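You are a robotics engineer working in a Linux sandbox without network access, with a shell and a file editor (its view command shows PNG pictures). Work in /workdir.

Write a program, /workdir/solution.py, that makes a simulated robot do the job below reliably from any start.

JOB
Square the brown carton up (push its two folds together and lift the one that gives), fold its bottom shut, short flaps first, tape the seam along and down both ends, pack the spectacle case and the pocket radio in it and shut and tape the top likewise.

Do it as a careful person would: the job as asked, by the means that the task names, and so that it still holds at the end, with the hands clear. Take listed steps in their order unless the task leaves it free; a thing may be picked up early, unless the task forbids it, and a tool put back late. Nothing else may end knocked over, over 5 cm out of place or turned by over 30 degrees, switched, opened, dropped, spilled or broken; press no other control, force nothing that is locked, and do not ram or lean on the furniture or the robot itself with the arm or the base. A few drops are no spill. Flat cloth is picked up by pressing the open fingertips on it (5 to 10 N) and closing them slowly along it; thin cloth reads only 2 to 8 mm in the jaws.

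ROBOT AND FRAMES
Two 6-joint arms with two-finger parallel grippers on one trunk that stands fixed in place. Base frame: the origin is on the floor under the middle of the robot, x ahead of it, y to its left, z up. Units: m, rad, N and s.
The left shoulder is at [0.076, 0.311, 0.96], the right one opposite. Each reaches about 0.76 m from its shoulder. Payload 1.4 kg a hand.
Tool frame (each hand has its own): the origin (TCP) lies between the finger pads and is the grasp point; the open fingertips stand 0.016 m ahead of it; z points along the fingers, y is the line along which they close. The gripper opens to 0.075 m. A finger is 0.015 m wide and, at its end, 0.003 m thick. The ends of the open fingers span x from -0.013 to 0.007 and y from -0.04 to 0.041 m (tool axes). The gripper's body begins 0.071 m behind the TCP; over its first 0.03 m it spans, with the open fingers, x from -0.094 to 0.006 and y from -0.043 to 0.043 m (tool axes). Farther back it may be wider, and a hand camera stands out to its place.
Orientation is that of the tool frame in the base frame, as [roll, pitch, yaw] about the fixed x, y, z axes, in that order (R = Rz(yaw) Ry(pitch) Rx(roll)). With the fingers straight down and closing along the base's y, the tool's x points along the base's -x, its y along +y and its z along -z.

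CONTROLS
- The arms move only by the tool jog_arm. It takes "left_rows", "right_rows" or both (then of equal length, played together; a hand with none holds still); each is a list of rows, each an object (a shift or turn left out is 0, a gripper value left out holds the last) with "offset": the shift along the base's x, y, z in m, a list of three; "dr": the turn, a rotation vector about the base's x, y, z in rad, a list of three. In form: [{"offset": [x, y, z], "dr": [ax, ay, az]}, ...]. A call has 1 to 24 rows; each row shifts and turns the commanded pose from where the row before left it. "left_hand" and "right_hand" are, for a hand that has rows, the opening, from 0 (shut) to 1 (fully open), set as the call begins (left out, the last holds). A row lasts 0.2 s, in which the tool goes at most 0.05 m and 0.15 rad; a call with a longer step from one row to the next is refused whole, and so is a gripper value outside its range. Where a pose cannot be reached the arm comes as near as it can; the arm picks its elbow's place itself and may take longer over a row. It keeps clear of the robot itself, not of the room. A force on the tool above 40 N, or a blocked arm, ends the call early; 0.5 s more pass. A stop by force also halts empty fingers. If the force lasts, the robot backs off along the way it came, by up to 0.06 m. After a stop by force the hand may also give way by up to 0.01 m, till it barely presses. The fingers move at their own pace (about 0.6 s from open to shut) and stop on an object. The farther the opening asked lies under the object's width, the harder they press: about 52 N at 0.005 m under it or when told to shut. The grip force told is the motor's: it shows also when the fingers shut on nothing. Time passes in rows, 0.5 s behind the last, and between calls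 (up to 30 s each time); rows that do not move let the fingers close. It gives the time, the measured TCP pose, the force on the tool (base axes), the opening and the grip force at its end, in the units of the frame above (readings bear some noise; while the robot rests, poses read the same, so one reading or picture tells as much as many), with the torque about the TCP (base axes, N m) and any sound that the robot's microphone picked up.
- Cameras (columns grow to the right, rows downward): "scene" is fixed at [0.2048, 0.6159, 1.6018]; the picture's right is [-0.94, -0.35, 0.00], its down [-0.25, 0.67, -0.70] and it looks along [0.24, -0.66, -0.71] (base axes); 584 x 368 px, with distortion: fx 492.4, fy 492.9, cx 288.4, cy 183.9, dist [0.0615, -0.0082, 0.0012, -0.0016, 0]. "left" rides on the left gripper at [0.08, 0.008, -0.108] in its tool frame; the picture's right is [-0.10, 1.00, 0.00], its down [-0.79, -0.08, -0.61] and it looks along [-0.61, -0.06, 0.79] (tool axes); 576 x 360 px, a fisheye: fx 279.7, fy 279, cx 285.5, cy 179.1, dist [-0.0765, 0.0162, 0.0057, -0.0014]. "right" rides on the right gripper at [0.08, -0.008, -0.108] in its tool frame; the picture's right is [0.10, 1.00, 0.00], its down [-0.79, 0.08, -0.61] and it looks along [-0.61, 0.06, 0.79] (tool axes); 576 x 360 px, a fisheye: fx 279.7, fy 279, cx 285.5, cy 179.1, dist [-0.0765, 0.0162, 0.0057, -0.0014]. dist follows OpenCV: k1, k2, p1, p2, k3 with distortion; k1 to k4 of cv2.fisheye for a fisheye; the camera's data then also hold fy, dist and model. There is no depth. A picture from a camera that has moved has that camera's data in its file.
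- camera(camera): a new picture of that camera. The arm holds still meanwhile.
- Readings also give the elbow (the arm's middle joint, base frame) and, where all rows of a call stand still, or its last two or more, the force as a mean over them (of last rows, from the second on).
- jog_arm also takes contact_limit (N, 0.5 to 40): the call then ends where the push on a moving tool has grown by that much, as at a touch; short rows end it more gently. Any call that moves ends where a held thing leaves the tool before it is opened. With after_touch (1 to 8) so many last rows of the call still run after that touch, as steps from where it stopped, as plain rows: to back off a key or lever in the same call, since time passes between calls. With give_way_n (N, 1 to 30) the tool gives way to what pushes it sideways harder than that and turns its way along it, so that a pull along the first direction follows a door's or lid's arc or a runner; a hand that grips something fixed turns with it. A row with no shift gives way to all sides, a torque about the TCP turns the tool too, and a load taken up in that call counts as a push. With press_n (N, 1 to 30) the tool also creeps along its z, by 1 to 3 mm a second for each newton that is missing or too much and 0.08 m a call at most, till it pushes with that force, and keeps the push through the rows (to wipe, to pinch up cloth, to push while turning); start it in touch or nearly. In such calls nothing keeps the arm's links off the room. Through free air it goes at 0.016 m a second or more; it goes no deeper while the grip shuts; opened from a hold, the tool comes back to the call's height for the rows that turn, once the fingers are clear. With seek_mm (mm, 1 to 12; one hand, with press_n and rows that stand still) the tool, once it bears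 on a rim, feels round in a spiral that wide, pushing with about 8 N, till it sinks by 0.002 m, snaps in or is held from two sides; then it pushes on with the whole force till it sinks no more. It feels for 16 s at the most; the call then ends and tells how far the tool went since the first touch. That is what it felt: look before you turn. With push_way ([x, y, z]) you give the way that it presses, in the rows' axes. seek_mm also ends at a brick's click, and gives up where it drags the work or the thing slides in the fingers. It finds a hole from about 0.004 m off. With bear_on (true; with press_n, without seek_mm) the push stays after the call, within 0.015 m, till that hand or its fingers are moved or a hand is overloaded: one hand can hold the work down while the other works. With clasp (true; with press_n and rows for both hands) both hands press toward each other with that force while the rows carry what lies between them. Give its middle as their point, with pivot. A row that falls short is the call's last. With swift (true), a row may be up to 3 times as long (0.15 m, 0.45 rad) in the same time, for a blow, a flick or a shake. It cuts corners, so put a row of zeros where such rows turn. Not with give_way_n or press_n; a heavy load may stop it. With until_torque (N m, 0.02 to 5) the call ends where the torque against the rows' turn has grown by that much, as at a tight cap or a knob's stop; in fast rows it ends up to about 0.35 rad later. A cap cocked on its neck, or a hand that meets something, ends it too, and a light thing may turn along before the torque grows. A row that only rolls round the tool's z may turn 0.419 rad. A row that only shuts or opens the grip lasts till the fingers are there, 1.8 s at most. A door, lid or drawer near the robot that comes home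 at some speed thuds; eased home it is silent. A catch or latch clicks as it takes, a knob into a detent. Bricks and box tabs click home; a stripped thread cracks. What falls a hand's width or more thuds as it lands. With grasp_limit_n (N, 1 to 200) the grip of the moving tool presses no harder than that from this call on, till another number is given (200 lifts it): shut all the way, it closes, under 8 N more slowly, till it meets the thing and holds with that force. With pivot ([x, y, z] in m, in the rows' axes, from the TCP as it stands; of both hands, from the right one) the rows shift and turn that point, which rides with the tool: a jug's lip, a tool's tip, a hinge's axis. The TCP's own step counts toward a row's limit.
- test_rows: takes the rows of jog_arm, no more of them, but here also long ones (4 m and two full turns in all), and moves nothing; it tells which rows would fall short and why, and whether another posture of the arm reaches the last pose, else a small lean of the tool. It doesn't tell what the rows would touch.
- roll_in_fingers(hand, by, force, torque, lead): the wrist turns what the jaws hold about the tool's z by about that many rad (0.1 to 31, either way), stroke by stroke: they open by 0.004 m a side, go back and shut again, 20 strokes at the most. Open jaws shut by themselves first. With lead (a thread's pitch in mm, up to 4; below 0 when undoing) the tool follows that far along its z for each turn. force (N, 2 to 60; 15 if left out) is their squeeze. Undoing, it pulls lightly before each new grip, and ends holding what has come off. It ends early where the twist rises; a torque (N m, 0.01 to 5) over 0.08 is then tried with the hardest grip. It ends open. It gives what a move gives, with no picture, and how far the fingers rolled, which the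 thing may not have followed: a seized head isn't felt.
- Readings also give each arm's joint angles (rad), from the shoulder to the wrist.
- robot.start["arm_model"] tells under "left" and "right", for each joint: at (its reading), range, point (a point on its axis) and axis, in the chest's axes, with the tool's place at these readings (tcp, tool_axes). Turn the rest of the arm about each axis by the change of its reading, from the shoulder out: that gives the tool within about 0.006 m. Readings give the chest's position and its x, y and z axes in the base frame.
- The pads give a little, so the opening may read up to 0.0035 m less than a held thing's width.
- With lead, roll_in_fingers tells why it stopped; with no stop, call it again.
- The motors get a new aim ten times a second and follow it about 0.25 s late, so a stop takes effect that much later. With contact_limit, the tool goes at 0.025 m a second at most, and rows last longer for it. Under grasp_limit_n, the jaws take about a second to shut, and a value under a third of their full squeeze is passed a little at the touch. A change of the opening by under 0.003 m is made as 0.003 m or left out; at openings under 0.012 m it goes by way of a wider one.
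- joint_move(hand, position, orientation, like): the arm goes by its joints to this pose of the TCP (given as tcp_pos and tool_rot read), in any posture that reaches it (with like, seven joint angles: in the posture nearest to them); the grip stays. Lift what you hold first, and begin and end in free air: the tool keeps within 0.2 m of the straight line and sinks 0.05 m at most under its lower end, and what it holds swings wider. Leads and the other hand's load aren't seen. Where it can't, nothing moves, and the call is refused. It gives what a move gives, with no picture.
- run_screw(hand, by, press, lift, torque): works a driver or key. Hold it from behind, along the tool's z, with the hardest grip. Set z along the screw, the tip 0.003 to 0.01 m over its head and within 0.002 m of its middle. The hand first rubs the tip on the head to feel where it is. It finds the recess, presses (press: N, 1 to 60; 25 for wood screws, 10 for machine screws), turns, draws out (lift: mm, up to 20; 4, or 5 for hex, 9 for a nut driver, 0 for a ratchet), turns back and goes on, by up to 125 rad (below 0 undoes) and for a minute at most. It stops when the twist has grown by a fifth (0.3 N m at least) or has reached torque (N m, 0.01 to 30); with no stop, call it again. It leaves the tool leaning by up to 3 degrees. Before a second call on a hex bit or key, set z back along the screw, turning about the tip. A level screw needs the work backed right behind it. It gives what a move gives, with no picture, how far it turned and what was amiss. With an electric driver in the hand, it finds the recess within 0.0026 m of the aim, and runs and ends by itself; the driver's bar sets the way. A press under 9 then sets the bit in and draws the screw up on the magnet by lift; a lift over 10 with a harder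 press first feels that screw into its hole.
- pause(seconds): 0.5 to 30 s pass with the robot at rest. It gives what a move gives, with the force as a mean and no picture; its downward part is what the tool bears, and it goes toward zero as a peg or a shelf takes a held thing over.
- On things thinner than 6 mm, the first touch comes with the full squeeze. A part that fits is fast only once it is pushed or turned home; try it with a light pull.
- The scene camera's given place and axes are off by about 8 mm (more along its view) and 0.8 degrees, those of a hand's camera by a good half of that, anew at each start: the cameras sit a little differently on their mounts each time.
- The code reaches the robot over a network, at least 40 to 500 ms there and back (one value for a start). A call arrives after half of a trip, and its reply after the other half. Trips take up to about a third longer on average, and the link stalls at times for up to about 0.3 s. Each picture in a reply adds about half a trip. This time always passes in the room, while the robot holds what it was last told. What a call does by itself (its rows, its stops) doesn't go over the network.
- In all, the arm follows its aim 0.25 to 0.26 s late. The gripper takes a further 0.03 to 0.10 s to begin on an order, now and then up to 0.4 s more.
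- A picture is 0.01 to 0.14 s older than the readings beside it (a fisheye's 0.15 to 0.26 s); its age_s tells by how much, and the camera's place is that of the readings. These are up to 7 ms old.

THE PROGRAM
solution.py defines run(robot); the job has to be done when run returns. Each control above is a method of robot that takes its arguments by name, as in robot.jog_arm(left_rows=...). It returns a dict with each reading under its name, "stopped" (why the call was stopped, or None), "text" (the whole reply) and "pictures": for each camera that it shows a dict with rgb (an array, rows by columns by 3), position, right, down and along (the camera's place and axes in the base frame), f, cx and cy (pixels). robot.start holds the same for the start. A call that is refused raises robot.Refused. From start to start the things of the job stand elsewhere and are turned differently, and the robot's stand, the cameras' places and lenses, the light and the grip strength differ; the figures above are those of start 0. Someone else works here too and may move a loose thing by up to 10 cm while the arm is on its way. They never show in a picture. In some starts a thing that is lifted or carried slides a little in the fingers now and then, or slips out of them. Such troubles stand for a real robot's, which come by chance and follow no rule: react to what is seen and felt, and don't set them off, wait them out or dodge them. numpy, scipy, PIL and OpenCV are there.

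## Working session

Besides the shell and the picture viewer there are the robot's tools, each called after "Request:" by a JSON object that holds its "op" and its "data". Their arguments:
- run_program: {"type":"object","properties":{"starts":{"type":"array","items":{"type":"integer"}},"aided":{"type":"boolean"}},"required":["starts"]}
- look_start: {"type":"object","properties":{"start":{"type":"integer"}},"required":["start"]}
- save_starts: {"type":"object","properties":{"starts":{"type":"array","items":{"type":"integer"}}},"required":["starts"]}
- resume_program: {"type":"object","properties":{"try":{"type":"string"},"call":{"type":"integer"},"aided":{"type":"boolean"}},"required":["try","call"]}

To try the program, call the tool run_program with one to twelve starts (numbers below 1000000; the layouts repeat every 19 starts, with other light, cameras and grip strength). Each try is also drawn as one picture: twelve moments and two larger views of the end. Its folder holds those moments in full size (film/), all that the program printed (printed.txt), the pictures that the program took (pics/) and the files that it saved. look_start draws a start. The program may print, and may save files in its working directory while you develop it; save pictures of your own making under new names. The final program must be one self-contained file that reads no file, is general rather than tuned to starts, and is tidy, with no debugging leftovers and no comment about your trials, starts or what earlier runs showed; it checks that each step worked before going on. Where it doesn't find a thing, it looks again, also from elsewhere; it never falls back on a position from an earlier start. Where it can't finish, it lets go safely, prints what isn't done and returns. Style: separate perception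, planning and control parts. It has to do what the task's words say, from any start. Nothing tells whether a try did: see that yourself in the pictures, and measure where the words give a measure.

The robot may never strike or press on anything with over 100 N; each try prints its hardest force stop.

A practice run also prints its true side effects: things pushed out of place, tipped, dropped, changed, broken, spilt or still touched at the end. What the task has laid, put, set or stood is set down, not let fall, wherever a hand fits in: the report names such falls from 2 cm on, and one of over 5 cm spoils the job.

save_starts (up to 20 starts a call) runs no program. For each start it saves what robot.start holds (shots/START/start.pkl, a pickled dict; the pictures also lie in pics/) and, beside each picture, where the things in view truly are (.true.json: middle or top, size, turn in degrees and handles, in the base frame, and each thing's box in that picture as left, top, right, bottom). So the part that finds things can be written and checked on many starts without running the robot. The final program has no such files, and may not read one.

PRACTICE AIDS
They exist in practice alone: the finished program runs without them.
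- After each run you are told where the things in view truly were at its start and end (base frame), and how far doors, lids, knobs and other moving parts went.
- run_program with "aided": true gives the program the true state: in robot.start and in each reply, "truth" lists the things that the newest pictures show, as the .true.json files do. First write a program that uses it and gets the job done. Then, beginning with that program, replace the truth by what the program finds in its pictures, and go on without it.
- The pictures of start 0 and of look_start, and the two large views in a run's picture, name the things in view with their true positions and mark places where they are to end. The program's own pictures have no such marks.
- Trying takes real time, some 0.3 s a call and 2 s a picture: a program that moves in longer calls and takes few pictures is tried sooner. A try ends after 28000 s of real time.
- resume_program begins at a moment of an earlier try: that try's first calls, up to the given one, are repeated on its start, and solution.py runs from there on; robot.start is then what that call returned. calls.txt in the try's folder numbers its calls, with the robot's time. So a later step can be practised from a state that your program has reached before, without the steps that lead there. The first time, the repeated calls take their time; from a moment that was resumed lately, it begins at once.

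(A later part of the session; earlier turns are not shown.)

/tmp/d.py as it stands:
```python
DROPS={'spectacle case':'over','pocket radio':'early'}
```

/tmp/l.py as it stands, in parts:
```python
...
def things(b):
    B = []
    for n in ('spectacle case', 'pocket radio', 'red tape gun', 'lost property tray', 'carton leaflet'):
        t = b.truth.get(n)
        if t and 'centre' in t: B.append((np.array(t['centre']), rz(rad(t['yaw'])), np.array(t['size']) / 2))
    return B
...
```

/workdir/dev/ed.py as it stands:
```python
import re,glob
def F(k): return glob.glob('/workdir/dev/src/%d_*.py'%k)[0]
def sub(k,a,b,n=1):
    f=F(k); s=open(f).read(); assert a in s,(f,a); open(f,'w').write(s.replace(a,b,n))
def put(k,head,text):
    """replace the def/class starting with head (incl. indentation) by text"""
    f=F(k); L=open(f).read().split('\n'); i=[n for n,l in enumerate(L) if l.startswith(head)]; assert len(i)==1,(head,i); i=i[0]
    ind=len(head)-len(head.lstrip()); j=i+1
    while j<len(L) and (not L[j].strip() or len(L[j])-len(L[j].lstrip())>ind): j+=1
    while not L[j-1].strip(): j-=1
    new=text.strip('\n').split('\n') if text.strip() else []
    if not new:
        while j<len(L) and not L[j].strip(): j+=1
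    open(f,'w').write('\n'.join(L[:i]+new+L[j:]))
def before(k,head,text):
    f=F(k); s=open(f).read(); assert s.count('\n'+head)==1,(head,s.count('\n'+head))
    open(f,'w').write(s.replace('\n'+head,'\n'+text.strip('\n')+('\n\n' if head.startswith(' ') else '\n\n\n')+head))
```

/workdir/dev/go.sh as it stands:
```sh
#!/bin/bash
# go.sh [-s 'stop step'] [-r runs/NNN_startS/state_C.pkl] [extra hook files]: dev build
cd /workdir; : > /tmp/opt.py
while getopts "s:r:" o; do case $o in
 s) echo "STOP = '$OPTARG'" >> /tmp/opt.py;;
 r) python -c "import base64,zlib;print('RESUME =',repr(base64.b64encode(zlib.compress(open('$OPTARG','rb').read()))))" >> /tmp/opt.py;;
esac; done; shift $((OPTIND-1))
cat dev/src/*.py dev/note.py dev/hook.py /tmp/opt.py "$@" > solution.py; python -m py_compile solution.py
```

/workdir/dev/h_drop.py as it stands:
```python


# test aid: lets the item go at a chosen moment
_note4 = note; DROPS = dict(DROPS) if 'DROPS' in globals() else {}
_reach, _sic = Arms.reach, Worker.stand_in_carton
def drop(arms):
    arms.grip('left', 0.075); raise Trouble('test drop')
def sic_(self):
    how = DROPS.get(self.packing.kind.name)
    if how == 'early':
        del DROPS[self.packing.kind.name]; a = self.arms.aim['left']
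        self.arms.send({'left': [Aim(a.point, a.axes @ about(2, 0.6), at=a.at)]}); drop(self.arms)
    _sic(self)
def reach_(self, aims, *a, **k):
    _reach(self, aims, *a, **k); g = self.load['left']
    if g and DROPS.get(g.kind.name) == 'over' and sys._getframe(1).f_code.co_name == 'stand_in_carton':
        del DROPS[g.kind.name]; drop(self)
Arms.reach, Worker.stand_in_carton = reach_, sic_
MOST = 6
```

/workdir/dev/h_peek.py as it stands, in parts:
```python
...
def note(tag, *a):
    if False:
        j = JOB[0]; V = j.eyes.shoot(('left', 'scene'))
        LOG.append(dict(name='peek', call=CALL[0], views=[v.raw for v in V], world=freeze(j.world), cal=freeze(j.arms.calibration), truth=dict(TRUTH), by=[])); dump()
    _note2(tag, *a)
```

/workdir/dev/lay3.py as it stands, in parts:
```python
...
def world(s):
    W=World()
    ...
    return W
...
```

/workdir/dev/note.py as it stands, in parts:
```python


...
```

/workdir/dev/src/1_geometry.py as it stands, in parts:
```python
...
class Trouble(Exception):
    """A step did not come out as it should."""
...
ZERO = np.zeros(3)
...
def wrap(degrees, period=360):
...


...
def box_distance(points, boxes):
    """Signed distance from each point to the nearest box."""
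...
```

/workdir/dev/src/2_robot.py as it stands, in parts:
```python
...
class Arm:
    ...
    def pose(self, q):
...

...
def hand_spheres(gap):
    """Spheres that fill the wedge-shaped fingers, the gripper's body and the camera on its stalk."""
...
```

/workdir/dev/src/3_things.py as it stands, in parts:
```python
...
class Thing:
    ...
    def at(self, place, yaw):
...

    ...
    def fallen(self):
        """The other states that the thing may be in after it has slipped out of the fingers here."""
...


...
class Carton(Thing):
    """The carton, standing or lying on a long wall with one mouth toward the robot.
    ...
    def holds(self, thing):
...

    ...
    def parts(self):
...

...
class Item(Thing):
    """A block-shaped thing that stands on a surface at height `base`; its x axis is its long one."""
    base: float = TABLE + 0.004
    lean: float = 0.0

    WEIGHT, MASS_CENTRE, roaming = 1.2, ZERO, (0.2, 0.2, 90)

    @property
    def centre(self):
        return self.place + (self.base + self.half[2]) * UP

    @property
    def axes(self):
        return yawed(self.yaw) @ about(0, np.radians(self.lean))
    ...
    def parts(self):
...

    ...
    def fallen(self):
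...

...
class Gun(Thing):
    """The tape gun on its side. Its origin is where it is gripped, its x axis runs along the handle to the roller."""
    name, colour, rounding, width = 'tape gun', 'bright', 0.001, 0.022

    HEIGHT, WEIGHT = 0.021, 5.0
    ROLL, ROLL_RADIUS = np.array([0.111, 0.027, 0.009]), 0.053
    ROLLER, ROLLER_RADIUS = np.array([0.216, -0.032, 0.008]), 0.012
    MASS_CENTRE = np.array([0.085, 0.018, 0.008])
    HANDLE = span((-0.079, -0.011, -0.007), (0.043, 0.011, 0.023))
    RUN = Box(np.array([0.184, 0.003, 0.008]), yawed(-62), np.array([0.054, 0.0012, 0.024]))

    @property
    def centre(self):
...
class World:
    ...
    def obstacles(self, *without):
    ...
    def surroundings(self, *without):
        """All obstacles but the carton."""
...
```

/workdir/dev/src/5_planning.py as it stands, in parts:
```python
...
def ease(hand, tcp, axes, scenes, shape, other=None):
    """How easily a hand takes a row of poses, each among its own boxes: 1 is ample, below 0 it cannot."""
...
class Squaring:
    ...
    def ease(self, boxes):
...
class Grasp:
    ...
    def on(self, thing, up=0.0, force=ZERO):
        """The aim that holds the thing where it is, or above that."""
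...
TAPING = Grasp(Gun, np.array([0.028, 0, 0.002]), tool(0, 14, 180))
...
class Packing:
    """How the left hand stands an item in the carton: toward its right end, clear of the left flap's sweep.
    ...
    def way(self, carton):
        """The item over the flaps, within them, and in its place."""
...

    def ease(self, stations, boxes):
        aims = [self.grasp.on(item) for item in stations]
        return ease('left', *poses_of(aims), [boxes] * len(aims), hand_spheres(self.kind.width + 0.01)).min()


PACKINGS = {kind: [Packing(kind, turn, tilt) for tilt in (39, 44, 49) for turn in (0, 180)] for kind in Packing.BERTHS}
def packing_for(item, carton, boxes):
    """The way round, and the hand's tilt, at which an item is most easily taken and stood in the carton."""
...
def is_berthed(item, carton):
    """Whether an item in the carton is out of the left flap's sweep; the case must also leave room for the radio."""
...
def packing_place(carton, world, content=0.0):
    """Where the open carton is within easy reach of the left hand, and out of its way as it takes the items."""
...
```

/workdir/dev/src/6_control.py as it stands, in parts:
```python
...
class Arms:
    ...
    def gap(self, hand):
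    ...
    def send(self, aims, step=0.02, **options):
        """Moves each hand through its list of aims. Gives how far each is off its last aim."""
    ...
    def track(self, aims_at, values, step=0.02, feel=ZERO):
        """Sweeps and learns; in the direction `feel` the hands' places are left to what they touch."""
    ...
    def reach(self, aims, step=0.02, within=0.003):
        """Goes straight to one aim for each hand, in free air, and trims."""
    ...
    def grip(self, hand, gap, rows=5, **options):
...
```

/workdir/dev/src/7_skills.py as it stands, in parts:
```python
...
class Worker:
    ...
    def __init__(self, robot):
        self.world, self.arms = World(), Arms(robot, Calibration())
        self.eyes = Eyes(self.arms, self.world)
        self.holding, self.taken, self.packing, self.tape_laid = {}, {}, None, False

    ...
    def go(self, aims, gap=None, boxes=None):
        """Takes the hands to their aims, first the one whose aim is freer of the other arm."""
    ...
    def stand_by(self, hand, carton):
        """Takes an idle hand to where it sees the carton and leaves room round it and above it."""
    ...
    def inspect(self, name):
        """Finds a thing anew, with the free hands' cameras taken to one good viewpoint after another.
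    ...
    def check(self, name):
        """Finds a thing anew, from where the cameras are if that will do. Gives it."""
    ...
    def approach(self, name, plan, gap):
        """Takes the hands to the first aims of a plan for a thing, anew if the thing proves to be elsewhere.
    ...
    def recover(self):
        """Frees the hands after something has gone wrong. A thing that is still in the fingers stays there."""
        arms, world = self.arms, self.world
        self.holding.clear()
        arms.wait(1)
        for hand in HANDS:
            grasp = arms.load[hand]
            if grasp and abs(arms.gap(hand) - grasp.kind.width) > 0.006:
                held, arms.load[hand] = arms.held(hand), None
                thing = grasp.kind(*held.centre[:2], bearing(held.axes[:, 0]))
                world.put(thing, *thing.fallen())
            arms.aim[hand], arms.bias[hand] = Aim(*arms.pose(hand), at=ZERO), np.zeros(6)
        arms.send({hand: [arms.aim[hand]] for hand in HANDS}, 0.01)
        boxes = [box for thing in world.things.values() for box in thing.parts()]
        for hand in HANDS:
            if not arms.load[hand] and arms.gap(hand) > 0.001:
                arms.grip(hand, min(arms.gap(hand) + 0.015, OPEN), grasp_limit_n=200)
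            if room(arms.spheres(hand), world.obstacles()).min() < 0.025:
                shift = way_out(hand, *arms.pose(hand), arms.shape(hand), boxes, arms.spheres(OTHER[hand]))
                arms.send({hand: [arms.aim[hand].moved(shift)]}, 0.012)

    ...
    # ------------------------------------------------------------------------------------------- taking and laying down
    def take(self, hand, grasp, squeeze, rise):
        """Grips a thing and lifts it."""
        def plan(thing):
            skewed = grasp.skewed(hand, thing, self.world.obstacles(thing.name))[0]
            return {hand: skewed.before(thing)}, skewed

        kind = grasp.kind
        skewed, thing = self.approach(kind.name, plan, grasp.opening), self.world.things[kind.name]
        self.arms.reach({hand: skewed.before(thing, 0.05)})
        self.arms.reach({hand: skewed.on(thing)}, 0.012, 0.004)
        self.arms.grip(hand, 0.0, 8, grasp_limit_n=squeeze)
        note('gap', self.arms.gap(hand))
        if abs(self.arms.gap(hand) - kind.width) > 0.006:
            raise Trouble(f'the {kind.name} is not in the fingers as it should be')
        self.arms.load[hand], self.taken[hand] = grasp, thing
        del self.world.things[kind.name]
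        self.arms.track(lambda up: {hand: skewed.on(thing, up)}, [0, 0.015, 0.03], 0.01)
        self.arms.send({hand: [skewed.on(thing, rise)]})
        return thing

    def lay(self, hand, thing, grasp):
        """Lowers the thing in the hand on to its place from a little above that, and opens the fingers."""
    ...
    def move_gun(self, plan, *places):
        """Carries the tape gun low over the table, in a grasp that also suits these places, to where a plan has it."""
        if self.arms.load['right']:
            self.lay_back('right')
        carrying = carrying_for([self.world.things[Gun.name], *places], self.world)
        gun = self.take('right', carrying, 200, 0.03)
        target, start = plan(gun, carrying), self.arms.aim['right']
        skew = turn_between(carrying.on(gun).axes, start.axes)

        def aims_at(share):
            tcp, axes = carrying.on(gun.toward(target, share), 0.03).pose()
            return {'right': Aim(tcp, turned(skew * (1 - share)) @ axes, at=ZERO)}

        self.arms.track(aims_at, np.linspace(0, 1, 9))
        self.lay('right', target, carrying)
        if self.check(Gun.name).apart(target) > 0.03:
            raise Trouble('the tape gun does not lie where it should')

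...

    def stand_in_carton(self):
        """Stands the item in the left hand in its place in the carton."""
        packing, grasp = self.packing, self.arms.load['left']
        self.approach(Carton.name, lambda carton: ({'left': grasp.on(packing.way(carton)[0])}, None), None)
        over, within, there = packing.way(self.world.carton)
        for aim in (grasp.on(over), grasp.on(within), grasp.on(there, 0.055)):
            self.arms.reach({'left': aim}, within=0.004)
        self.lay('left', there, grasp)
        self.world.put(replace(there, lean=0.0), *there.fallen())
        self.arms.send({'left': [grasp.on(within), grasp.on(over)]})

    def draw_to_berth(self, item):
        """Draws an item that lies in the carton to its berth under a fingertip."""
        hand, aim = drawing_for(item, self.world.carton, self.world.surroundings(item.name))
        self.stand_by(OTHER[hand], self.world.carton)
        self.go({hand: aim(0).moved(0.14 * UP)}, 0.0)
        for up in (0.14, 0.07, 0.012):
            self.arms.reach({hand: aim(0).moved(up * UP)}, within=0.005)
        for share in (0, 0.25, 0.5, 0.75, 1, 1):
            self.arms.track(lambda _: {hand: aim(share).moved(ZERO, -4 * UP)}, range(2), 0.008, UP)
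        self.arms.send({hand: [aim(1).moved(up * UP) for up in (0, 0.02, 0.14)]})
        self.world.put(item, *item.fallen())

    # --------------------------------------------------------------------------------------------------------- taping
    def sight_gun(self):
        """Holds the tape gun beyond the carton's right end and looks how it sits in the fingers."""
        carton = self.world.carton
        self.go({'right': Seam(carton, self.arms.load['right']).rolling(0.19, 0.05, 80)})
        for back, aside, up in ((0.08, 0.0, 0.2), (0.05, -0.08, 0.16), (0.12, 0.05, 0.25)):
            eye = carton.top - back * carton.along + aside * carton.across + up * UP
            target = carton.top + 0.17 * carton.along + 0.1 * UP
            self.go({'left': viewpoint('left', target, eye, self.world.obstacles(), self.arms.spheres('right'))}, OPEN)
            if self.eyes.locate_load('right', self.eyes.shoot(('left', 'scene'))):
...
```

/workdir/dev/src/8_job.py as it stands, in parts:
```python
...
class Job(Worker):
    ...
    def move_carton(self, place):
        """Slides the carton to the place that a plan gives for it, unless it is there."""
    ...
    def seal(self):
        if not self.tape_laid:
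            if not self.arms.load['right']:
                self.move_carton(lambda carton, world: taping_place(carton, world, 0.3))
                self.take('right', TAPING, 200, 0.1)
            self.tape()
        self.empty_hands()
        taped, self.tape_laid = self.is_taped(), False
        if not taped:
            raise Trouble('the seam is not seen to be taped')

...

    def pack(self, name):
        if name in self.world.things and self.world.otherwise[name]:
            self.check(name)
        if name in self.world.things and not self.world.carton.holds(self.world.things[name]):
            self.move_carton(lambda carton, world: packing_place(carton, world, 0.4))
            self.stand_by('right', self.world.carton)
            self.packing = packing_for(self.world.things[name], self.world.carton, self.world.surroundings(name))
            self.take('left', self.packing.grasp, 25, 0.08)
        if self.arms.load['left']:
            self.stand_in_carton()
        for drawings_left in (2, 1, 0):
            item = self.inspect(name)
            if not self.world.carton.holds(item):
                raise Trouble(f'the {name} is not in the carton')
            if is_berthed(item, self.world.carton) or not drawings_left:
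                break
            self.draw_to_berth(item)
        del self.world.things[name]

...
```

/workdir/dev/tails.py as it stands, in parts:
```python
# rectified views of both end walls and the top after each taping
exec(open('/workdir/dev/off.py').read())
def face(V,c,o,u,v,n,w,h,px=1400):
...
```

```bash
cd /workdir/dev; cat > /tmp/e.py <<'EOF'
from ed import *
put(7,'    def take(self', '''
    def pick_up(self, hand, grasp, thing, skewed):
        """Grips a thing from close before it, in a grasp or a skewed form of it, and lifts it a little."""
        self.arms.reach({hand: skewed.on(thing)}, 0.012, 0.004)
        self.arms.grip(hand, 0.0, 8, grasp_limit_n=thing.SQUEEZE)
        note('gap', self.arms.gap(hand))
        if abs(self.arms.gap(hand) - thing.width) > 0.006:
            raise Trouble(f'the {thing.name} is not in the fingers as it should be')
        self.arms.load[hand], self.taken[hand] = grasp, thing
        del self.world.things[thing.name]
        self.arms.track(lambda up: {hand: skewed.on(thing, up)}, [0, 0.015, 0.03], 0.01)

    def take(self, hand, grasp, rise):
        """Goes to a thing, grips it and lifts it. Gives the thing as it lay."""
        def plan(thing):
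            skewed = grasp.skewed(hand, thing, self.world.obstacles(thing.name))[0]
            return {hand: skewed.before(thing)}, skewed

        skewed, thing = self.approach(grasp.kind.name, plan, grasp.opening), self.world.things[grasp.kind.name]
        self.arms.reach({hand: skewed.before(thing, 0.05)})
        self.pick_up(hand, grasp, thing, skewed)
        self.arms.send({hand: [skewed.on(thing, rise)]})
        return thing
''')
sub(7,"self.take('right', carrying, 200, 0.03)","self.take('right', carrying, 0.03)")
sub(8,"self.take('right', TAPING, 200, 0.1)","self.take('right', TAPING, 0.1)")
sub(3,"WEIGHT, MASS_CENTRE, roaming = 1.2, ZERO, (0.2, 0.2, 90)","WEIGHT, SQUEEZE, MASS_CENTRE, roaming = 1.2, 25, ZERO, (0.2, 0.2, 90)")
sub(3,"HEIGHT, WEIGHT = 0.021, 5.0","HEIGHT, WEIGHT, SQUEEZE = 0.021, 5.0, 200")
put(7,'    def stand_in_carton(self', '''
    def stand_in_carton(self):
        """Stands the item in the left hand in its place in the carton."""
        packing, grasp = self.packing, self.arms.load['left']
        self.approach(Carton.name, lambda carton: ({'left': grasp.on(packing.way(carton)[0])}, None), None)
        over, within, there = packing.way(self.world.carton)
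        for aim in (grasp.on(over), grasp.on(within), grasp.on(there, 0.055)):
            self.arms.reach({'left': aim}, within=0.004)
        self.set_down(over, within, there)

    def set_down(self, over, within, there):
        """Lays the item in the left hand down in the carton, and takes the hand out along a packing's way."""
        grasp = self.arms.load['left']
        self.lay('left', there, grasp)
        self.world.put(replace(there, lean=0.0), *there.fallen())
        self.arms.send({'left': [grasp.on(within), grasp.on(over)]})

    def stand_anew(self, item):
        """Takes an item that has fallen into the carton up again, and stands it there."""
        carton, boxes = self.world.carton, self.world.surroundings(item.name)
        self.slipped.discard(item.name)
        self.packing = packing = max(PACKINGS[type(item)], key=lambda packing: packing.ease(packing.way(carton), boxes))
        grasp, (over, within, there) = packing.grasp, packing.way(carton)
        lying = there.at(item.place + (there.place - item.place) @ item.along * item.along,
                         there.yaw + wrap(item.yaw - there.yaw, 180))
        self.stand_by('right', carton)
        self.go({'left': grasp.on(over)}, item.width + 0.016)
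        for aim in (grasp.on(over), grasp.on(within), grasp.on(lying, 0.055)):
            self.arms.reach({'left': aim}, within=0.004)
        self.pick_up('left', grasp, lying, grasp)
        self.set_down(over, within, there)
''')
sub(7,"self.holding, self.taken, self.packing, self.tape_laid = {}, {}, None, False","self.holding, self.taken, self.slipped, self.packing, self.tape_laid = {}, {}, set(), None, False")
sub(7,"                world.put(thing, *thing.fallen())\n","                world.put(thing, *thing.fallen())\n                self.slipped.add(thing.name)\n")
sub(7,"        self.arms.load[hand], self.taken[hand] = grasp, thing\n","        self.arms.load[hand], self.taken[hand] = grasp, thing\n        self.slipped.discard(thing.name)\n")
put(8,'    def pack(self', '''
    def berth(self, name):
        """Sees to it that an item lies in the carton where it should. Gives it."""
        for drawings_left in (2, 1, 0):
            item = self.inspect(name)
            if not self.world.carton.holds(item):
                raise Trouble(f'the {name} is not in the carton')
            if is_berthed(item, self.world.carton) or not drawings_left:
                return item
            self.draw_to_berth(item)

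    def pack(self, name):
        if name in self.world.things and self.world.otherwise[name]:
            self.check(name)
        if name in self.world.things and not self.world.carton.holds(self.world.things[name]):
            self.move_carton(lambda carton, world: packing_place(carton, world, 0.4))
            self.stand_by('right', self.world.carton)
            self.packing = packing_for(self.world.things[name], self.world.carton, self.world.surroundings(name))
            self.take('left', self.packing.grasp, 0.08)
        if self.arms.load['left']:
            self.stand_in_carton()
        item = self.berth(name)
        if name in self.slipped:
            self.stand_anew(item)
            self.berth(name)
        del self.world.things[name]
''')
EOF
PYTHONPATH=. python /tmp/e.py; cd ..; ls runs/082_start25/state_*; echo "DROPS={'spectacle case':'over','pocket radio':'over'}" > /tmp/d.py; dev/go.sh -s 'folding the top' -r runs/078_start9/state_374.pkl /tmp/d.py dev/h_drop.py; grep -n "sets\|def wrap" -A3 dev/src/1_geometry.py | head
```

```text
runs/082_start25/state_0.pkl
runs/082_start25/state_188.pkl
runs/082_start25/state_210.pkl
runs/082_start25/state_291.pkl
runs/082_start25/state_339.pkl
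runs/082_start25/state_364.pkl
runs/082_start25/state_395.pkl
runs/082_start25/state_426.pkl
runs/082_start25/state_46.pkl
runs/082_start25/state_557.pkl
runs/082_start25/state_6.pkl
runs/082_start25/state_635.pkl
runs/082_start25/state_656.pkl
runs/082_start25/state_70.pkl
44:def wrap(degrees, period=360):
45-    return (degrees + period / 2) % period - period / 2
46-
47-
```

Request:
{"op": "resume_program", "data": {"try": "078_start9", "call": 374, "aided": true}}

```text
start 9: the program ran to its end; ended at 971 s after 213 calls; force stops 0; side effects: found radio was dropped, not set down; found case was dropped, not set down; picture: runs/083_start9/film.png
truly, at the start (base frame, m): brown carton middle [0.42, -0.101, 0.737], turned -86.0 degrees; spectacle case middle [0.501, 0.217, 0.757], turned 129.0 degrees; brown carton inside top [0.381, -0.104, 0.813], turned -86.0 degrees; pocket radio middle [0.452, 0.283, 0.77], turned -145.0 degrees; brown carton front bottom flap middle [0.336, -0.107, 0.737], turned to 0.0 degrees (shut 90.0, open 0.0); brown carton left bottom flap middle [0.338, -0.072, 0.743], turned to 0.0 degrees (shut 90.0, open 0.0); brown carton back bottom flap middle [0.347, -0.257, 0.746], turned to 0.0 degrees (shut 90.0, open 0.0); brown carton left wall middle [0.418, -0.066, 0.743], turned to 2.0 degrees (shut 90.0, open 0.0); brown carton back wall middle [0.43, -0.251, 0.746], turned to 178.0 degrees (shut 90.0, open 0.0); brown carton left top flap middle [0.497, -0.061, 0.743], turned to 0.0 degrees (shut 90.0, open 0.0); brown carton front top flap middle [0.504, -0.096, 0.737], turned to 0.0 degrees (shut 90.0, open 0.0); brown carton back top flap middle [0.514, -0.245, 0.746], turned to 0.0 degrees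 (shut 90.0, open 0.0); lost property tray middle [0.477, 0.249, 0.742], turned 127.0 degrees
truly, at the end (base frame, m): brown carton middle [0.477, -0.061, 0.783], turned -48.0 degrees; spectacle case middle [0.479, -0.105, 0.76], turned 42.0 degrees; pocket radio middle [0.35, -0.105, 0.777], turned 133.0 degrees; brown carton left top flap middle [0.347, -0.03, 0.862], turned to -1.3 degrees (shut 90.0, open 0.0); brown carton back top flap middle [0.367, -0.167, 0.866], turned to 0.9 degrees (shut 90.0, open 0.0); brown carton left wall middle [0.347, -0.031, 0.782], turned to 87.5 degrees (shut 90.0, open 0.0); brown carton front top flap middle [0.478, -0.06, 0.866], turned to -1.3 degrees (shut 90.0, open 0.0); brown carton back wall middle [0.367, -0.168, 0.782], turned to 92.5 degrees (shut 90.0, open 0.0); red tape gun middle [0.442, -0.461, 0.764], turned 37.0 degrees; brown carton right top flap middle [0.496, -0.197, 0.862], turned to 1.3 degrees (shut 90.0, open 0.0); brown carton back bottom flap middle [0.396, -0.142, 0.737], turned to 89.9 degrees (shut 90.0, open 0.0); brown carton right wall middle [0.497, -0.198, 0.782], turned to 87.5 degrees (shut 90.0, open 0.0); brown carton right bottom flap middle [0.47, -0.17, 0.741], turned to 89.7 degrees (shut 90.0, open 0.0); lost property tray middle [0.477, 0.249, 0.742], turned 127.0 degrees
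truly, parts that move: brown carton front bottom flap turns from 90 (shut) to 0 (open) degrees: 0 at the start, 0 to 90.3 on the way, 89.9 at the end; brown carton left bottom flap turns from 90 (shut) to 0 (open) degrees: 0 at the start, 0 to 94.8 on the way, 89.7 at the end; brown carton back bottom flap turns from 90 (shut) to 0 (open) degrees: 0 at the start, 0 to 90.4 on the way, 89.9 at the end; brown carton left wall turns from 90 (shut) to 0 (open) degrees: 2 at the start, 2 to 87.5 on the way, 87.5 at the end; brown carton back wall turns from 90 (shut) to 0 (open) degrees: 178 at the start, 92.5 to 178 on the way, 92.5 at the end; brown carton left top flap turns from 90 (shut) to 0 (open) degrees: 0 at the start, -1.4 to 0 on the way, -1.3 at the end; brown carton front top flap turns from 90 (shut) to 0 (open) degrees: 0 at the start, -1.4 to 0 on the way, -1.3 at the end; brown carton back top flap turns from 90 (shut) to 0 (open) degrees: 0 at the start, 0 to 0.9 on the way, 0.9 at the end
0/70.7,0.00/70.7,0.00/70.7 pock(0.401 -0.097 -51.6) ERR 51 8 z0.777 y-4.6 t27 
  #495 look NO 0.00/70.7,0.00/70.7,0.00/70.7 0.00/70.7,0.00/70.7,0.00/70.7 pock(0.401 -0.097 -51.6) ERR 51 8 z0.777 y-4.6 t27 
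  #500 look NO 0.00/70.7,0.00/70.7,0.00/70.7 0.00/70.7,0.00/70.7,0.00/70.7 pock(0.401 -0.097 -51.6) ERR 51 8 z0.777 y-4.6 t27 
  #505 look NO 0.00/70.7,0.00/70.7,0.00/70.7 0.00/70.7,0.00/70.7,0.00/70.7 pock(0.401 -0.097 -51.6) ERR 51 8 z0.777 y-4.6 t27 
  #510 look NO 0.00/70.7,0.00/70.7,0.00/70.7 0.00/70.7,0.00/70.7,0.00/70.7 pock(0.401 -0.097 -51.6) ERR 51 8 z0.777 y-4.6 t27 
  #515 look NO 0.00/70.7,0.00/70.7,0.00/70.7 0.00/70.7,0.00/70.7,0.00/70.7 pock(0.401 -0.097 -51.6) ERR 51 8 z0.777 y-4.6 t27 
#515 TROUBLE ['pack', 'check', 'inspect']
Trouble: the pocket radio is not to be seen as it should be.
  #526 look NO 0.00/70.7,0.00/70.7,0.00/70.7 0.00/70.7,0.00/70.7,0.00/70.7 pock(0.401 -0.097 -51.6) ERR 51 8 z0.777 y-4.6 t27 
  #531 look NO 0.38/7.0,0.38/7.0,0.00/70.7 0.00/70.7,0.00/70.7,0.00/70.7 pock(0.401 -0.097 -51.6) ERR 51 8 z0.777 y-4.6 t27 
  #536 look NO 0.44/6.8,0.44/6.8,0.00/70.7 0.00/70.7,0.00/70.7,0.00/70.7 pock(0.401 -0.097 -51.6) ERR 51 8 z0.777 y-4.6 t27 
  #541 look NO 0.00/70.7,0.00/70.7,0.00/70.7 0.00/70.7,0.00/70.7,0.00/70.7 pock(0.401 -0.097 -51.6) ERR 51 8 z0.777 y-4.6 t27 
  #546 look NO 0.00/70.7,0.00/70.7,0.00/70.7 0.00/70.7,0.00/70.7,0.00/70.7 pock(0.401 -0.097 -51.6) ERR 51 8 z0.777 y-4.6 t27 
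  #551 look NO 0.00/70.7,0.00/70.7,0.00/70.7 0.00/70.7,0.00/70.7,0.00/70.7 pock(0.401 -0.097 -51.6) ERR 51 8 z0.777 y-4.6 t27 
#551 TROUBLE ['pack', 'check', 'inspect']
Trouble: the pocket radio is not to be seen as it should be.
  #562 look NO 0.00/70.7,0.00/70.7,0.00/70.7 0.00/70.7,0.00/70.7,0.00/70.7 pock(0.401 -0.097 -51.6) ERR 51 8 z0.777 y-4.6 t27 
  #567 look NO 0.40/6.8,0.40/6.8,0.08/10.0 0.00/70.7,0.00/70.7,0.00/70.7 pock(0.401 -0.097 -51.6) ERR 51 8 z0.777 y-4.6 t27 
  #572 look NO 0.38/6.9,0.38/6.9,0.00/70.7 0.00/70.7,0.00/70.7,0.00/70.7 pock(0.401 -0.097 -51.6) ERR 51 8 z0.777 y-4.6 t27 
  #577 look NO 0.00/70.7,0.00/70.7,0.00/70.7 0.00/70.7,0.00/70.7,0.00/70.7 pock(0.401 -0.097 -51.6) ERR 51 8 z0.777 y-4.6 t27 
  #582 look NO 0.00/70.7,0.00/70.7,0.00/70.7 0.00/70.7,0.00/70.7,0.00/70.7 pock(0.401 -0.097 -51.6) ERR 51 8 z0.777 y-4.6 t27 
  #587 look NO 0.00/70.7,0.00/70.7,0.00/70.7 0.00/70.7,0.00/70.7,0.00/70.7 pock(0.401 -0.097 -51.6) ERR 51 8 z0.777 y-4.6 t27 
#587 TROUBLE ['pack', 'check', 'inspect']
end #587 t=970 cpu=25
```

```bash
cd /workdir; head -50 runs/083_start9/printed.txt | cut -c1-190; ls runs/083_start9/pics | tail -5
```

```text
#374 packing the    #393 heard thud
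#393 TROUBLE ['pack', 'sic_', 'stand_in_carton', 'reach_', 'drop']
Trouble: test drop.
  #404 look NO 0.42/14.6,0.42/14.6 0.00/70.7,0.00/70.7 spec(0.423 -0.098 -53.5) ERR 10 -9 z0.761 y-2.5 t0 
#442 TROUBLE ['pack', 'stand_anew', 'pick_up']
Trouble: the spectacle case is not in the fingers as it should be.
  #455 look NO 0.44/7.8 0.00/70.7 spec(0.467 -0.138 -51.9) ERR -19 -34 z0.760 y-1.9 t0 
#460 packing the    #478 heard thud
#478 TROUBLE ['pack', 'sic_', 'stand_in_carton', 'reach_', 'drop']
Trouble: test drop.
  #489 look NO 0.00/70.7,0.00/70.7,0.00/70.7 0.00/70.7,0.00/70.7,0.00/70.7 pock(0.401 -0.097 -51.6) ERR 51 8 z0.777 y-4.6 t27 
  #495 look NO 0.00/70.7,0.00/70.7,0.00/70.7 0.00/70.7,0.00/70.7,0.00/70.7 pock(0.401 -0.097 -51.6) ERR 51 8 z0.777 y-4.6 t27 
  #500 look NO 0.00/70.7,0.00/70.7,0.00/70.7 0.00/70.7,0.00/70.7,0.00/70.7 pock(0.401 -0.097 -51.6) ERR 51 8 z0.777 y-4.6 t27 
  #505 look NO 0.00/70.7,0.00/70.7,0.00/70.7 0.00/70.7,0.00/70.7,0.00/70.7 pock(0.401 -0.097 -51.6) ERR 51 8 z0.777 y-4.6 t27 
  #510 look NO 0.00/70.7,0.00/70.7,0.00/70.7 0.00/70.7,0.00/70.7,0.00/70.7 pock(0.401 -0.097 -51.6) ERR 51 8 z0.777 y-4.6 t27 
  #515 look NO 0.00/70.7,0.00/70.7,0.00/70.7 0.00/70.7,0.00/70.7,0.00/70.7 pock(0.401 -0.097 -51.6) ERR 51 8 z0.777 y-4.6 t27 
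#515 TROUBLE ['pack', 'check', 'inspect']
Trouble: the pocket radio is not to be seen as it should be.
  #526 look NO 0.00/70.7,0.00/70.7,0.00/70.7 0.00/70.7,0.00/70.7,0.00/70.7 pock(0.401 -0.097 -51.6) ERR 51 8 z0.777 y-4.6 t27 
  #531 look NO 0.38/7.0,0.38/7.0,0.00/70.7 0.00/70.7,0.00/70.7,0.00/70.7 pock(0.401 -0.097 -51.6) ERR 51 8 z0.777 y-4.6 t27 
  #536 look NO 0.44/6.8,0.44/6.8,0.00/70.7 0.00/70.7,0.00/70.7,0.00/70.7 pock(0.401 -0.097 -51.6) ERR 51 8 z0.777 y-4.6 t27 
  #541 look NO 0.00/70.7,0.00/70.7,0.00/70.7 0.00/70.7,0.00/70.7,0.00/70.7 pock(0.401 -0.097 -51.6) ERR 51 8 z0.777 y-4.6 t27 
  #546 look NO 0.00/70.7,0.00/70.7,0.00/70.7 0.00/70.7,0.00/70.7,0.00/70.7 pock(0.401 -0.097 -51.6) ERR 51 8 z0.777 y-4.6 t27 
  #551 look NO 0.00/70.7,0.00/70.7,0.00/70.7 0.00/70.7,0.00/70.7,0.00/70.7 pock(0.401 -0.097 -51.6) ERR 51 8 z0.777 y-4.6 t27 
#551 TROUBLE ['pack', 'check', 'inspect']
Trouble: the pocket radio is not to be seen as it should be.
  #562 look NO 0.00/70.7,0.00/70.7,0.00/70.7 0.00/70.7,0.00/70.7,0.00/70.7 pock(0.401 -0.097 -51.6) ERR 51 8 z0.777 y-4.6 t27 
  #567 look NO 0.40/6.8,0.40/6.8,0.08/10.0 0.00/70.7,0.00/70.7,0.00/70.7 pock(0.401 -0.097 -51.6) ERR 51 8 z0.777 y-4.6 t27 
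  #572 look NO 0.38/6.9,0.38/6.9,0.00/70.7 0.00/70.7,0.00/70.7,0.00/70.7 pock(0.401 -0.097 -51.6) ERR 51 8 z0.777 y-4.6 t27 
  #577 look NO 0.00/70.7,0.00/70.7,0.00/70.7 0.00/70.7,0.00/70.7,0.00/70.7 pock(0.401 -0.097 -51.6) ERR 51 8 z0.777 y-4.6 t27 
  #582 look NO 0.00/70.7,0.00/70.7,0.00/70.7 0.00/70.7,0.00/70.7,0.00/70.7 pock(0.401 -0.097 -51.6) ERR 51 8 z0.777 y-4.6 t27 
  #587 look NO 0.00/70.7,0.00/70.7,0.00/70.7 0.00/70.7,0.00/70.7,0.00/70.7 pock(0.401 -0.097 -51.6) ERR 51 8 z0.777 y-4.6 t27 
#587 TROUBLE ['pack', 'check', 'inspect']
end #587 t=970 cpu=25
636_left.png
637_right.json
637_right.png
638_scene.json
638_scene.png
```

View /workdir/runs/083_start9/film.png

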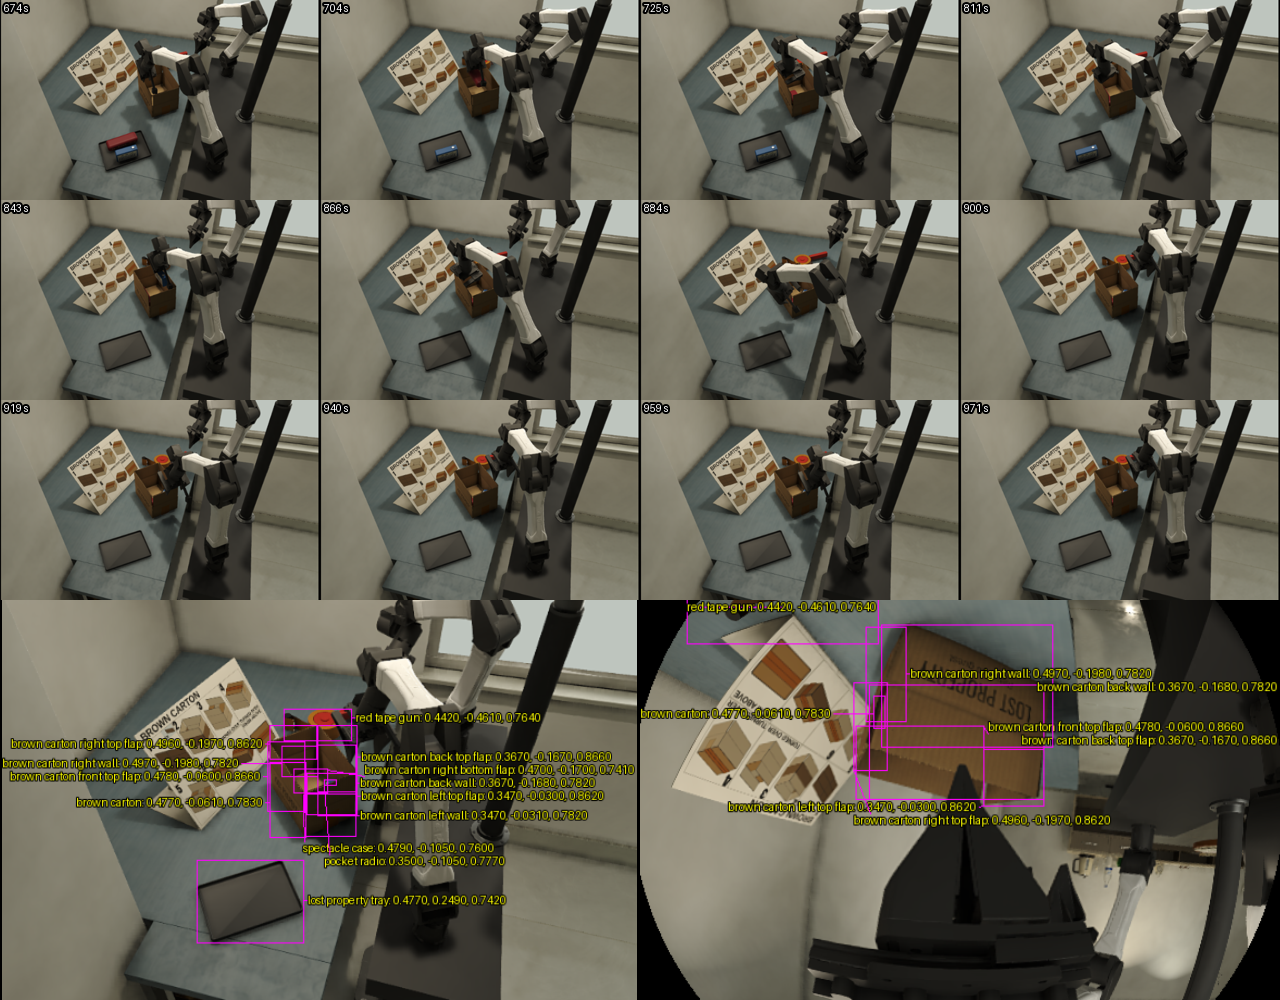

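```bash
cd /workdir; sed -n '1,/pocket radio/p' runs/083_start9/detail.txt | cut -c1-190 | tail -22; sed -n '/^def core_of/,/^def /p;/^class Sighting/,/^class /p' dev/src/4_perception.py | head -60
```

```text
packing for (-0.24 -1.13 0.35 -2.01 0.55 -2.16)
packing for (-0.23 -0.8 0.47 -0.99 0.21 -1.31)
place packing_place 0.97 (0.417 -0.115 -55.1) 0.887
packing for (0.33 -0.8 0.47 -0.99 0.21 -1.31)
  #380 look ok 0.94/5.0 spec(0.510 0.219 36.8) ERR 9 2 z0.757 y-2.2 t0 
gap 0.0519
  #391 look ok 0.94/4.7 C(0.418 -0.122 -53.8 up c90.1 [0, 2, 1, -1]) ERR 6 -1 z0.782 y-0.4 t90 c=87 b:95/95/90/90 t:-1/1/-1/1
  #393 heard thud
#393 TROUBLE ['pack', 'sic_', 'stand_in_carton', 'reach_', 'drop']
  #400 look ok 0.94/4.6 C(0.419 -0.123 -54.0 up c90.2 [0, 3, 1, -1]) ERR 7 -2 z0.782 y-0.8 t90 c=88 b:90/90/90/90 t:-1/1/-1/1
  #404 look NO 0.42/14.6,0.42/14.6 0.00/70.7,0.00/70.7 spec(0.423 -0.098 -53.5) ERR 10 -9 z0.761 y-2.5 t0 
  #409 look ok 0.85/5.7,0.85/5.7 spec(0.422 -0.094 -51.8) ERR 9 -5 z0.761 y-0.8 t0 
  #414 look ok 0.85/5.9 spec(0.422 -0.094 -52.0) ERR 9 -5 z0.761 y-1.0 t0 
attitude left 0.437 (-10.1 -13.3 3.78)
attitude right 0.876 (-1.37 -6.62 -1.29)
  #431 look ok 0.44/32.7,0.44/32.7 0.89/7.3,0.89/7.3 spec(0.467 -0.138 -51.9) ERR 7 -10 z0.760 y-0.9 t0 
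gap 0
#442 TROUBLE ['pack', 'stand_anew', 'pick_up']
  #449 look ok 0.79/5.1 C(0.437 -0.117 -51.2 up c90.2 [0, 2, 2, -1]) ERR 8 -6 z0.782 y-0.4 t90 c=88 b:90/90/90/90 t:-1/1/-1/1
  #455 look NO 0.44/7.8 0.00/70.7 spec(0.467 -0.138 -51.9) ERR -19 -34 z0.760 y-1.9 t0 
  #460 look ok 0.56/7.5 0.00/70.7 spec(0.495 -0.113 -51.6) ERR 9 -9 z0.760 y-1.6 t0 
STEP packing the pocket radio
def core_of(thing):
    """The boxes that give the thing's shape when they are padded by its rounding."""
    return [Box(box.centre, box.axes, box.half - thing.rounding) for box in thing.parts()]


def edge_marks(boxes):
class Sighting(namedtuple('Sighting', 'thing agreement doubt lesson')):
    """A fitted thing, the share of its outline that the pictures bear out, and how uncertain its place is."""

    @property
    def worth(self):
        return self.agreement * (self.doubt < (0.013 if self.agreement > 0.75 else 0.009))


class Calibration:
```

```bash
cd /workdir; cat dev/off.py | head -30; sed -n '/^def hand_spheres/,/^def /p' dev/src/2_robot.py; cat > /tmp/t.py <<'EOF'
exec(open('dev/off.py').read())
c=Carton(0.42,-0.12,-54,lying=False,shut=True)
for kind,acs in ((Case,(0.015,0.025,0.034)),(Radio,(-0.025,-0.032,-0.04)),(FlatRadio,(-0.025,-0.034,-0.04))):
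  for tilt in (39,49):
    p=Packing(kind,0,tilt); th=p.way(c)[-1]
    for ac in acs:
      out=[]
      for lean in (0,10,16,22):
        it=replace(th.at(c.place+p.along*c.along+ac*c.across,c.yaw),lean=lean*np.sign(ac))
        tcp,ax=p.grasp.on(it).pose(); s=hand_spheres(kind.width+0.016); ce=tcp+s[:,:3]@ax.T
        d=box_distance(ce,[b for i,b in enumerate(c.parts()) if i%3!=2])-s[:,3]; out.append('%d:%.0f(%d)'%(lean,1000*d.min(),d.argmin()))
      print(kind.__name__,tilt,ac,out)
EOF
python /tmp/t.py
```

```text
# offline: all src + hook helpers
import sys,glob,pickle,json,time
OFFLINE=1
for f in sorted(glob.glob('/workdir/dev/src/*.py'))+['/workdir/dev/note.py','/workdir/dev/hook.py']: exec(compile(open(f).read(),f,'exec'))
def looks(r): return pickle.load(open(glob.glob(f'/workdir/runs/{r}*/looks.pkl')[0],'rb'))
def state(r,c): return thaw(pickle.load(open(glob.glob(f'/workdir/runs/{r}*/state_{c}.pkl')[0],'rb')))
from PIL import Image
def views_of(r, look):
    """rebuild the View objects of a logged look"""
    d = glob.glob(f'/workdir/runs/{r}*/')[0]; files = sorted(glob.glob(d + 'pics/*.png'), key=lambda f: int(os.path.basename(f).split('_')[0]))
    calls = [l.split() for l in open(d + 'calls.txt') if l.strip().endswith('camera')]; calls = [int(c[0]) for c in calls]
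    files = [f for f in files if int(os.path.basename(f).split('_')[0]) > 0]
    of = dict(zip(calls[::-1], files[::-1])); cal = thaw(look['cal']); out = []
    for raw in look['views']:
        f = of[raw['call']] if raw['call'] else d + 'pics/000_%s.png' % raw['name']
        assert raw['name'] in f, (f, raw['name'], raw['call'])
        pic = dict(raw['lens'], rgb=np.array(Image.open(f).convert('RGB'))); J = {h: read_joints(raw['reading'], h) for h in HANDS}
        v = View(raw['name'], pic, J.get(raw['name']), np.vstack([ARMS[h].spheres(J[h], raw['shapes'][h]) for h in HANDS]), raw['tint']); v.raw = raw; v.file = f
        out.append(cal.correct(v))
    return out, cal
def cal_pose(cal, reading, hand):
    o, s = cal.offsets(hand); t, a = ARMS[hand].pose(read_joints(reading, hand) + o); return t + s, a
def draw(view, things, scale=2, screens=(), reach=4):
    I = cv2.resize(view.lens['rgb'][..., ::-1], None, fx=scale, fy=scale, interpolation=cv2.INTER_CUBIC)
    for th, col in zip(things, ((255, 255, 0), (255, 0, 255), (0, 255, 255))):
        B = th.parts(); m = edge_marks(B)
        for p in view.project(mark_points(B, *m[:2])):
            if abs(p).max() < 2000: cv2.circle(I, tuple(np.round(scale * (p + .5) - .5).astype(int)), 0, col)
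    if things and reach:
        for p in match_outline(view, things[0], edge_marks(core_of(things[0])), list(screens), reach).pixels: cv2.circle(I, tuple(np.round(scale * (p + .5) - .5).astype(int)), 1, (0, 255, 0))
def hand_spheres(gap):
    """Spheres that fill the wedge-shaped fingers, the gripper's body and the camera on its stalk."""
    fingers = ((0.0, (-0.022, 0.003), 0.002, 0.003), (-0.02, (-0.043, -0.02, 0.002), 0.005, 0.005),
               (-0.04, (-0.065, -0.035, 0.0), 0.009, 0.008), (-0.058, (-0.083, -0.045, -0.007), 0.015, 0.014))
    spheres = [(x, side * (gap / 2 + y), z, r) for z, xs, y, r in fingers for x in xs for side in (-1, 1)]
    spheres += [(x, y, -0.085, 0.016) for x in (-0.08, -0.045, -0.008) for y in (-0.033, 0, 0.033)]
    spheres += [(-0.044, 0, z, 0.034) for z in (-0.12, -0.15, -0.18)]
    return np.array(spheres + [(0.09, 0, -0.118, 0.018), (0.06, 0, -0.12, 0.008), (0.03, 0, -0.12, 0.008)])


def tip_toward(axes, way):
Case 39 0.015 ['0:-3(21)', '10:-0(16)', '16:-0(17)', '22:-8(16)']
Case 39 0.025 ['0:-13(21)', '10:-3(21)', '16:-0(17)', '22:-0(16)']
Case 39 0.034 ['0:-9(17)', '10:-12(21)', '16:-5(21)', '22:-0(16)']
Case 49 0.015 ['0:-3(19)', '10:6(21)', '16:-0(16)', '22:-9(16)']
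Case 49 0.025 ['0:-13(19)', '10:-4(21)', '16:2(21)', '22:1(16)']
Case 49 0.034 ['0:-9(17)', '10:-13(21)', '16:-7(21)', '22:-0(21)']
Radio 39 -0.025 ['0:-2(18)', '10:1(17)', '16:1(16)', '22:1(17)']
Radio 39 -0.032 ['0:-9(18)', '10:1(17)', '16:1(16)', '22:1(17)']
Radio 39 -0.04 ['0:-14(20)', '10:-5(20)', '16:1(16)', '22:1(16)']
Radio 49 -0.025 ['0:-2(16)', '10:9(20)', '16:11(34)', '22:4(24)']
Radio 49 -0.032 ['0:-9(16)', '10:2(20)', '16:9(20)', '22:11(34)']
Radio 49 -0.04 ['0:-14(20)', '10:-6(20)', '16:1(20)', '22:8(20)']
FlatRadio 39 -0.025 ['0:-16(20)', '10:-5(20)', '16:1(17)', '22:-1(17)']
FlatRadio 39 -0.034 ['0:-8(22)', '10:-14(20)', '16:-7(20)', '22:1(20)']
FlatRadio 39 -0.04 ['0:-14(22)', '10:-16(18)', '16:-13(20)', '22:-5(20)']
FlatRadio 49 -0.025 ['0:-16(18)', '10:-6(20)', '16:1(20)', '22:-2(17)']
FlatRadio 49 -0.034 ['0:-8(25)', '10:-15(20)', '16:-8(20)', '22:-2(20)']
FlatRadio 49 -0.04 ['0:-14(25)', '10:-15(18)', '16:-14(20)', '22:-8(20)']
```

```bash
cd /workdir/dev; cat > /tmp/e.py <<'EOF'
from ed import *
sub(7,'''        lying = there.at(item.place + (there.place - item.place) @ item.along * item.along,
                         there.yaw + wrap(item.yaw - there.yaw, 180))
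''','''        lying = packing.retaking(item, carton)
''')
sub(5,'''    def ease(self, stations, boxes):
        aims = [self.grasp''','''    def retaking(self, item, carton):
        """How the hand must have an item that lies in the carton: it leans the more, the nearer that is to a wall."""
        there = self.way(carton)[-1]
        place = item.place + (there.place - item.place) @ item.along * item.along
        lean = np.degrees(np.arctan((place - carton.place) @ there.across / 0.095))
        return replace(there.at(place, there.yaw + wrap(item.yaw - there.yaw, 180)), lean=lean)

    def ease(self, stations, boxes):
        aims = [self.grasp''')
EOF
PYTHONPATH=. python /tmp/e.py; cd ..;  echo "DROPS={'spectacle case':'over','pocket radio':'over'}" > /tmp/d.py; dev/go.sh -s 'folding the top' -r runs/078_start9/state_374.pkl /tmp/d.py dev/h_drop.py; sed -n '/^def search/,/^def /p' dev/src/4_perception.py
```

```text
def search(views, thing, spread):
    """Where about the views show the thing, given the spread of its x, y and yaw; and how well they show it there."""
    probes, start = thing.probes(), np.array([thing.x, thing.y, thing.yaw])
    poses = start + np.array(spread) * np.random.default_rng(0).uniform(-1, 1, (int(300 + 2e4 * spread[0]), 3))
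    poses[0] = start
    scores = likeness(views, probes, poses)
    tops = [maximise(lambda p: likeness(views, probes, p), poses[k], [0.02, 0.02, 12], 48, 6)
            for k in np.argsort(-scores)[:3]]
    score, pose = max(tops, key=lambda top: top[0])
    return (thing.at(pose, pose[2]), score) if score > 1.04 * scores[0] + 0.02 else (thing, scores[0])


def align(view, things):
```

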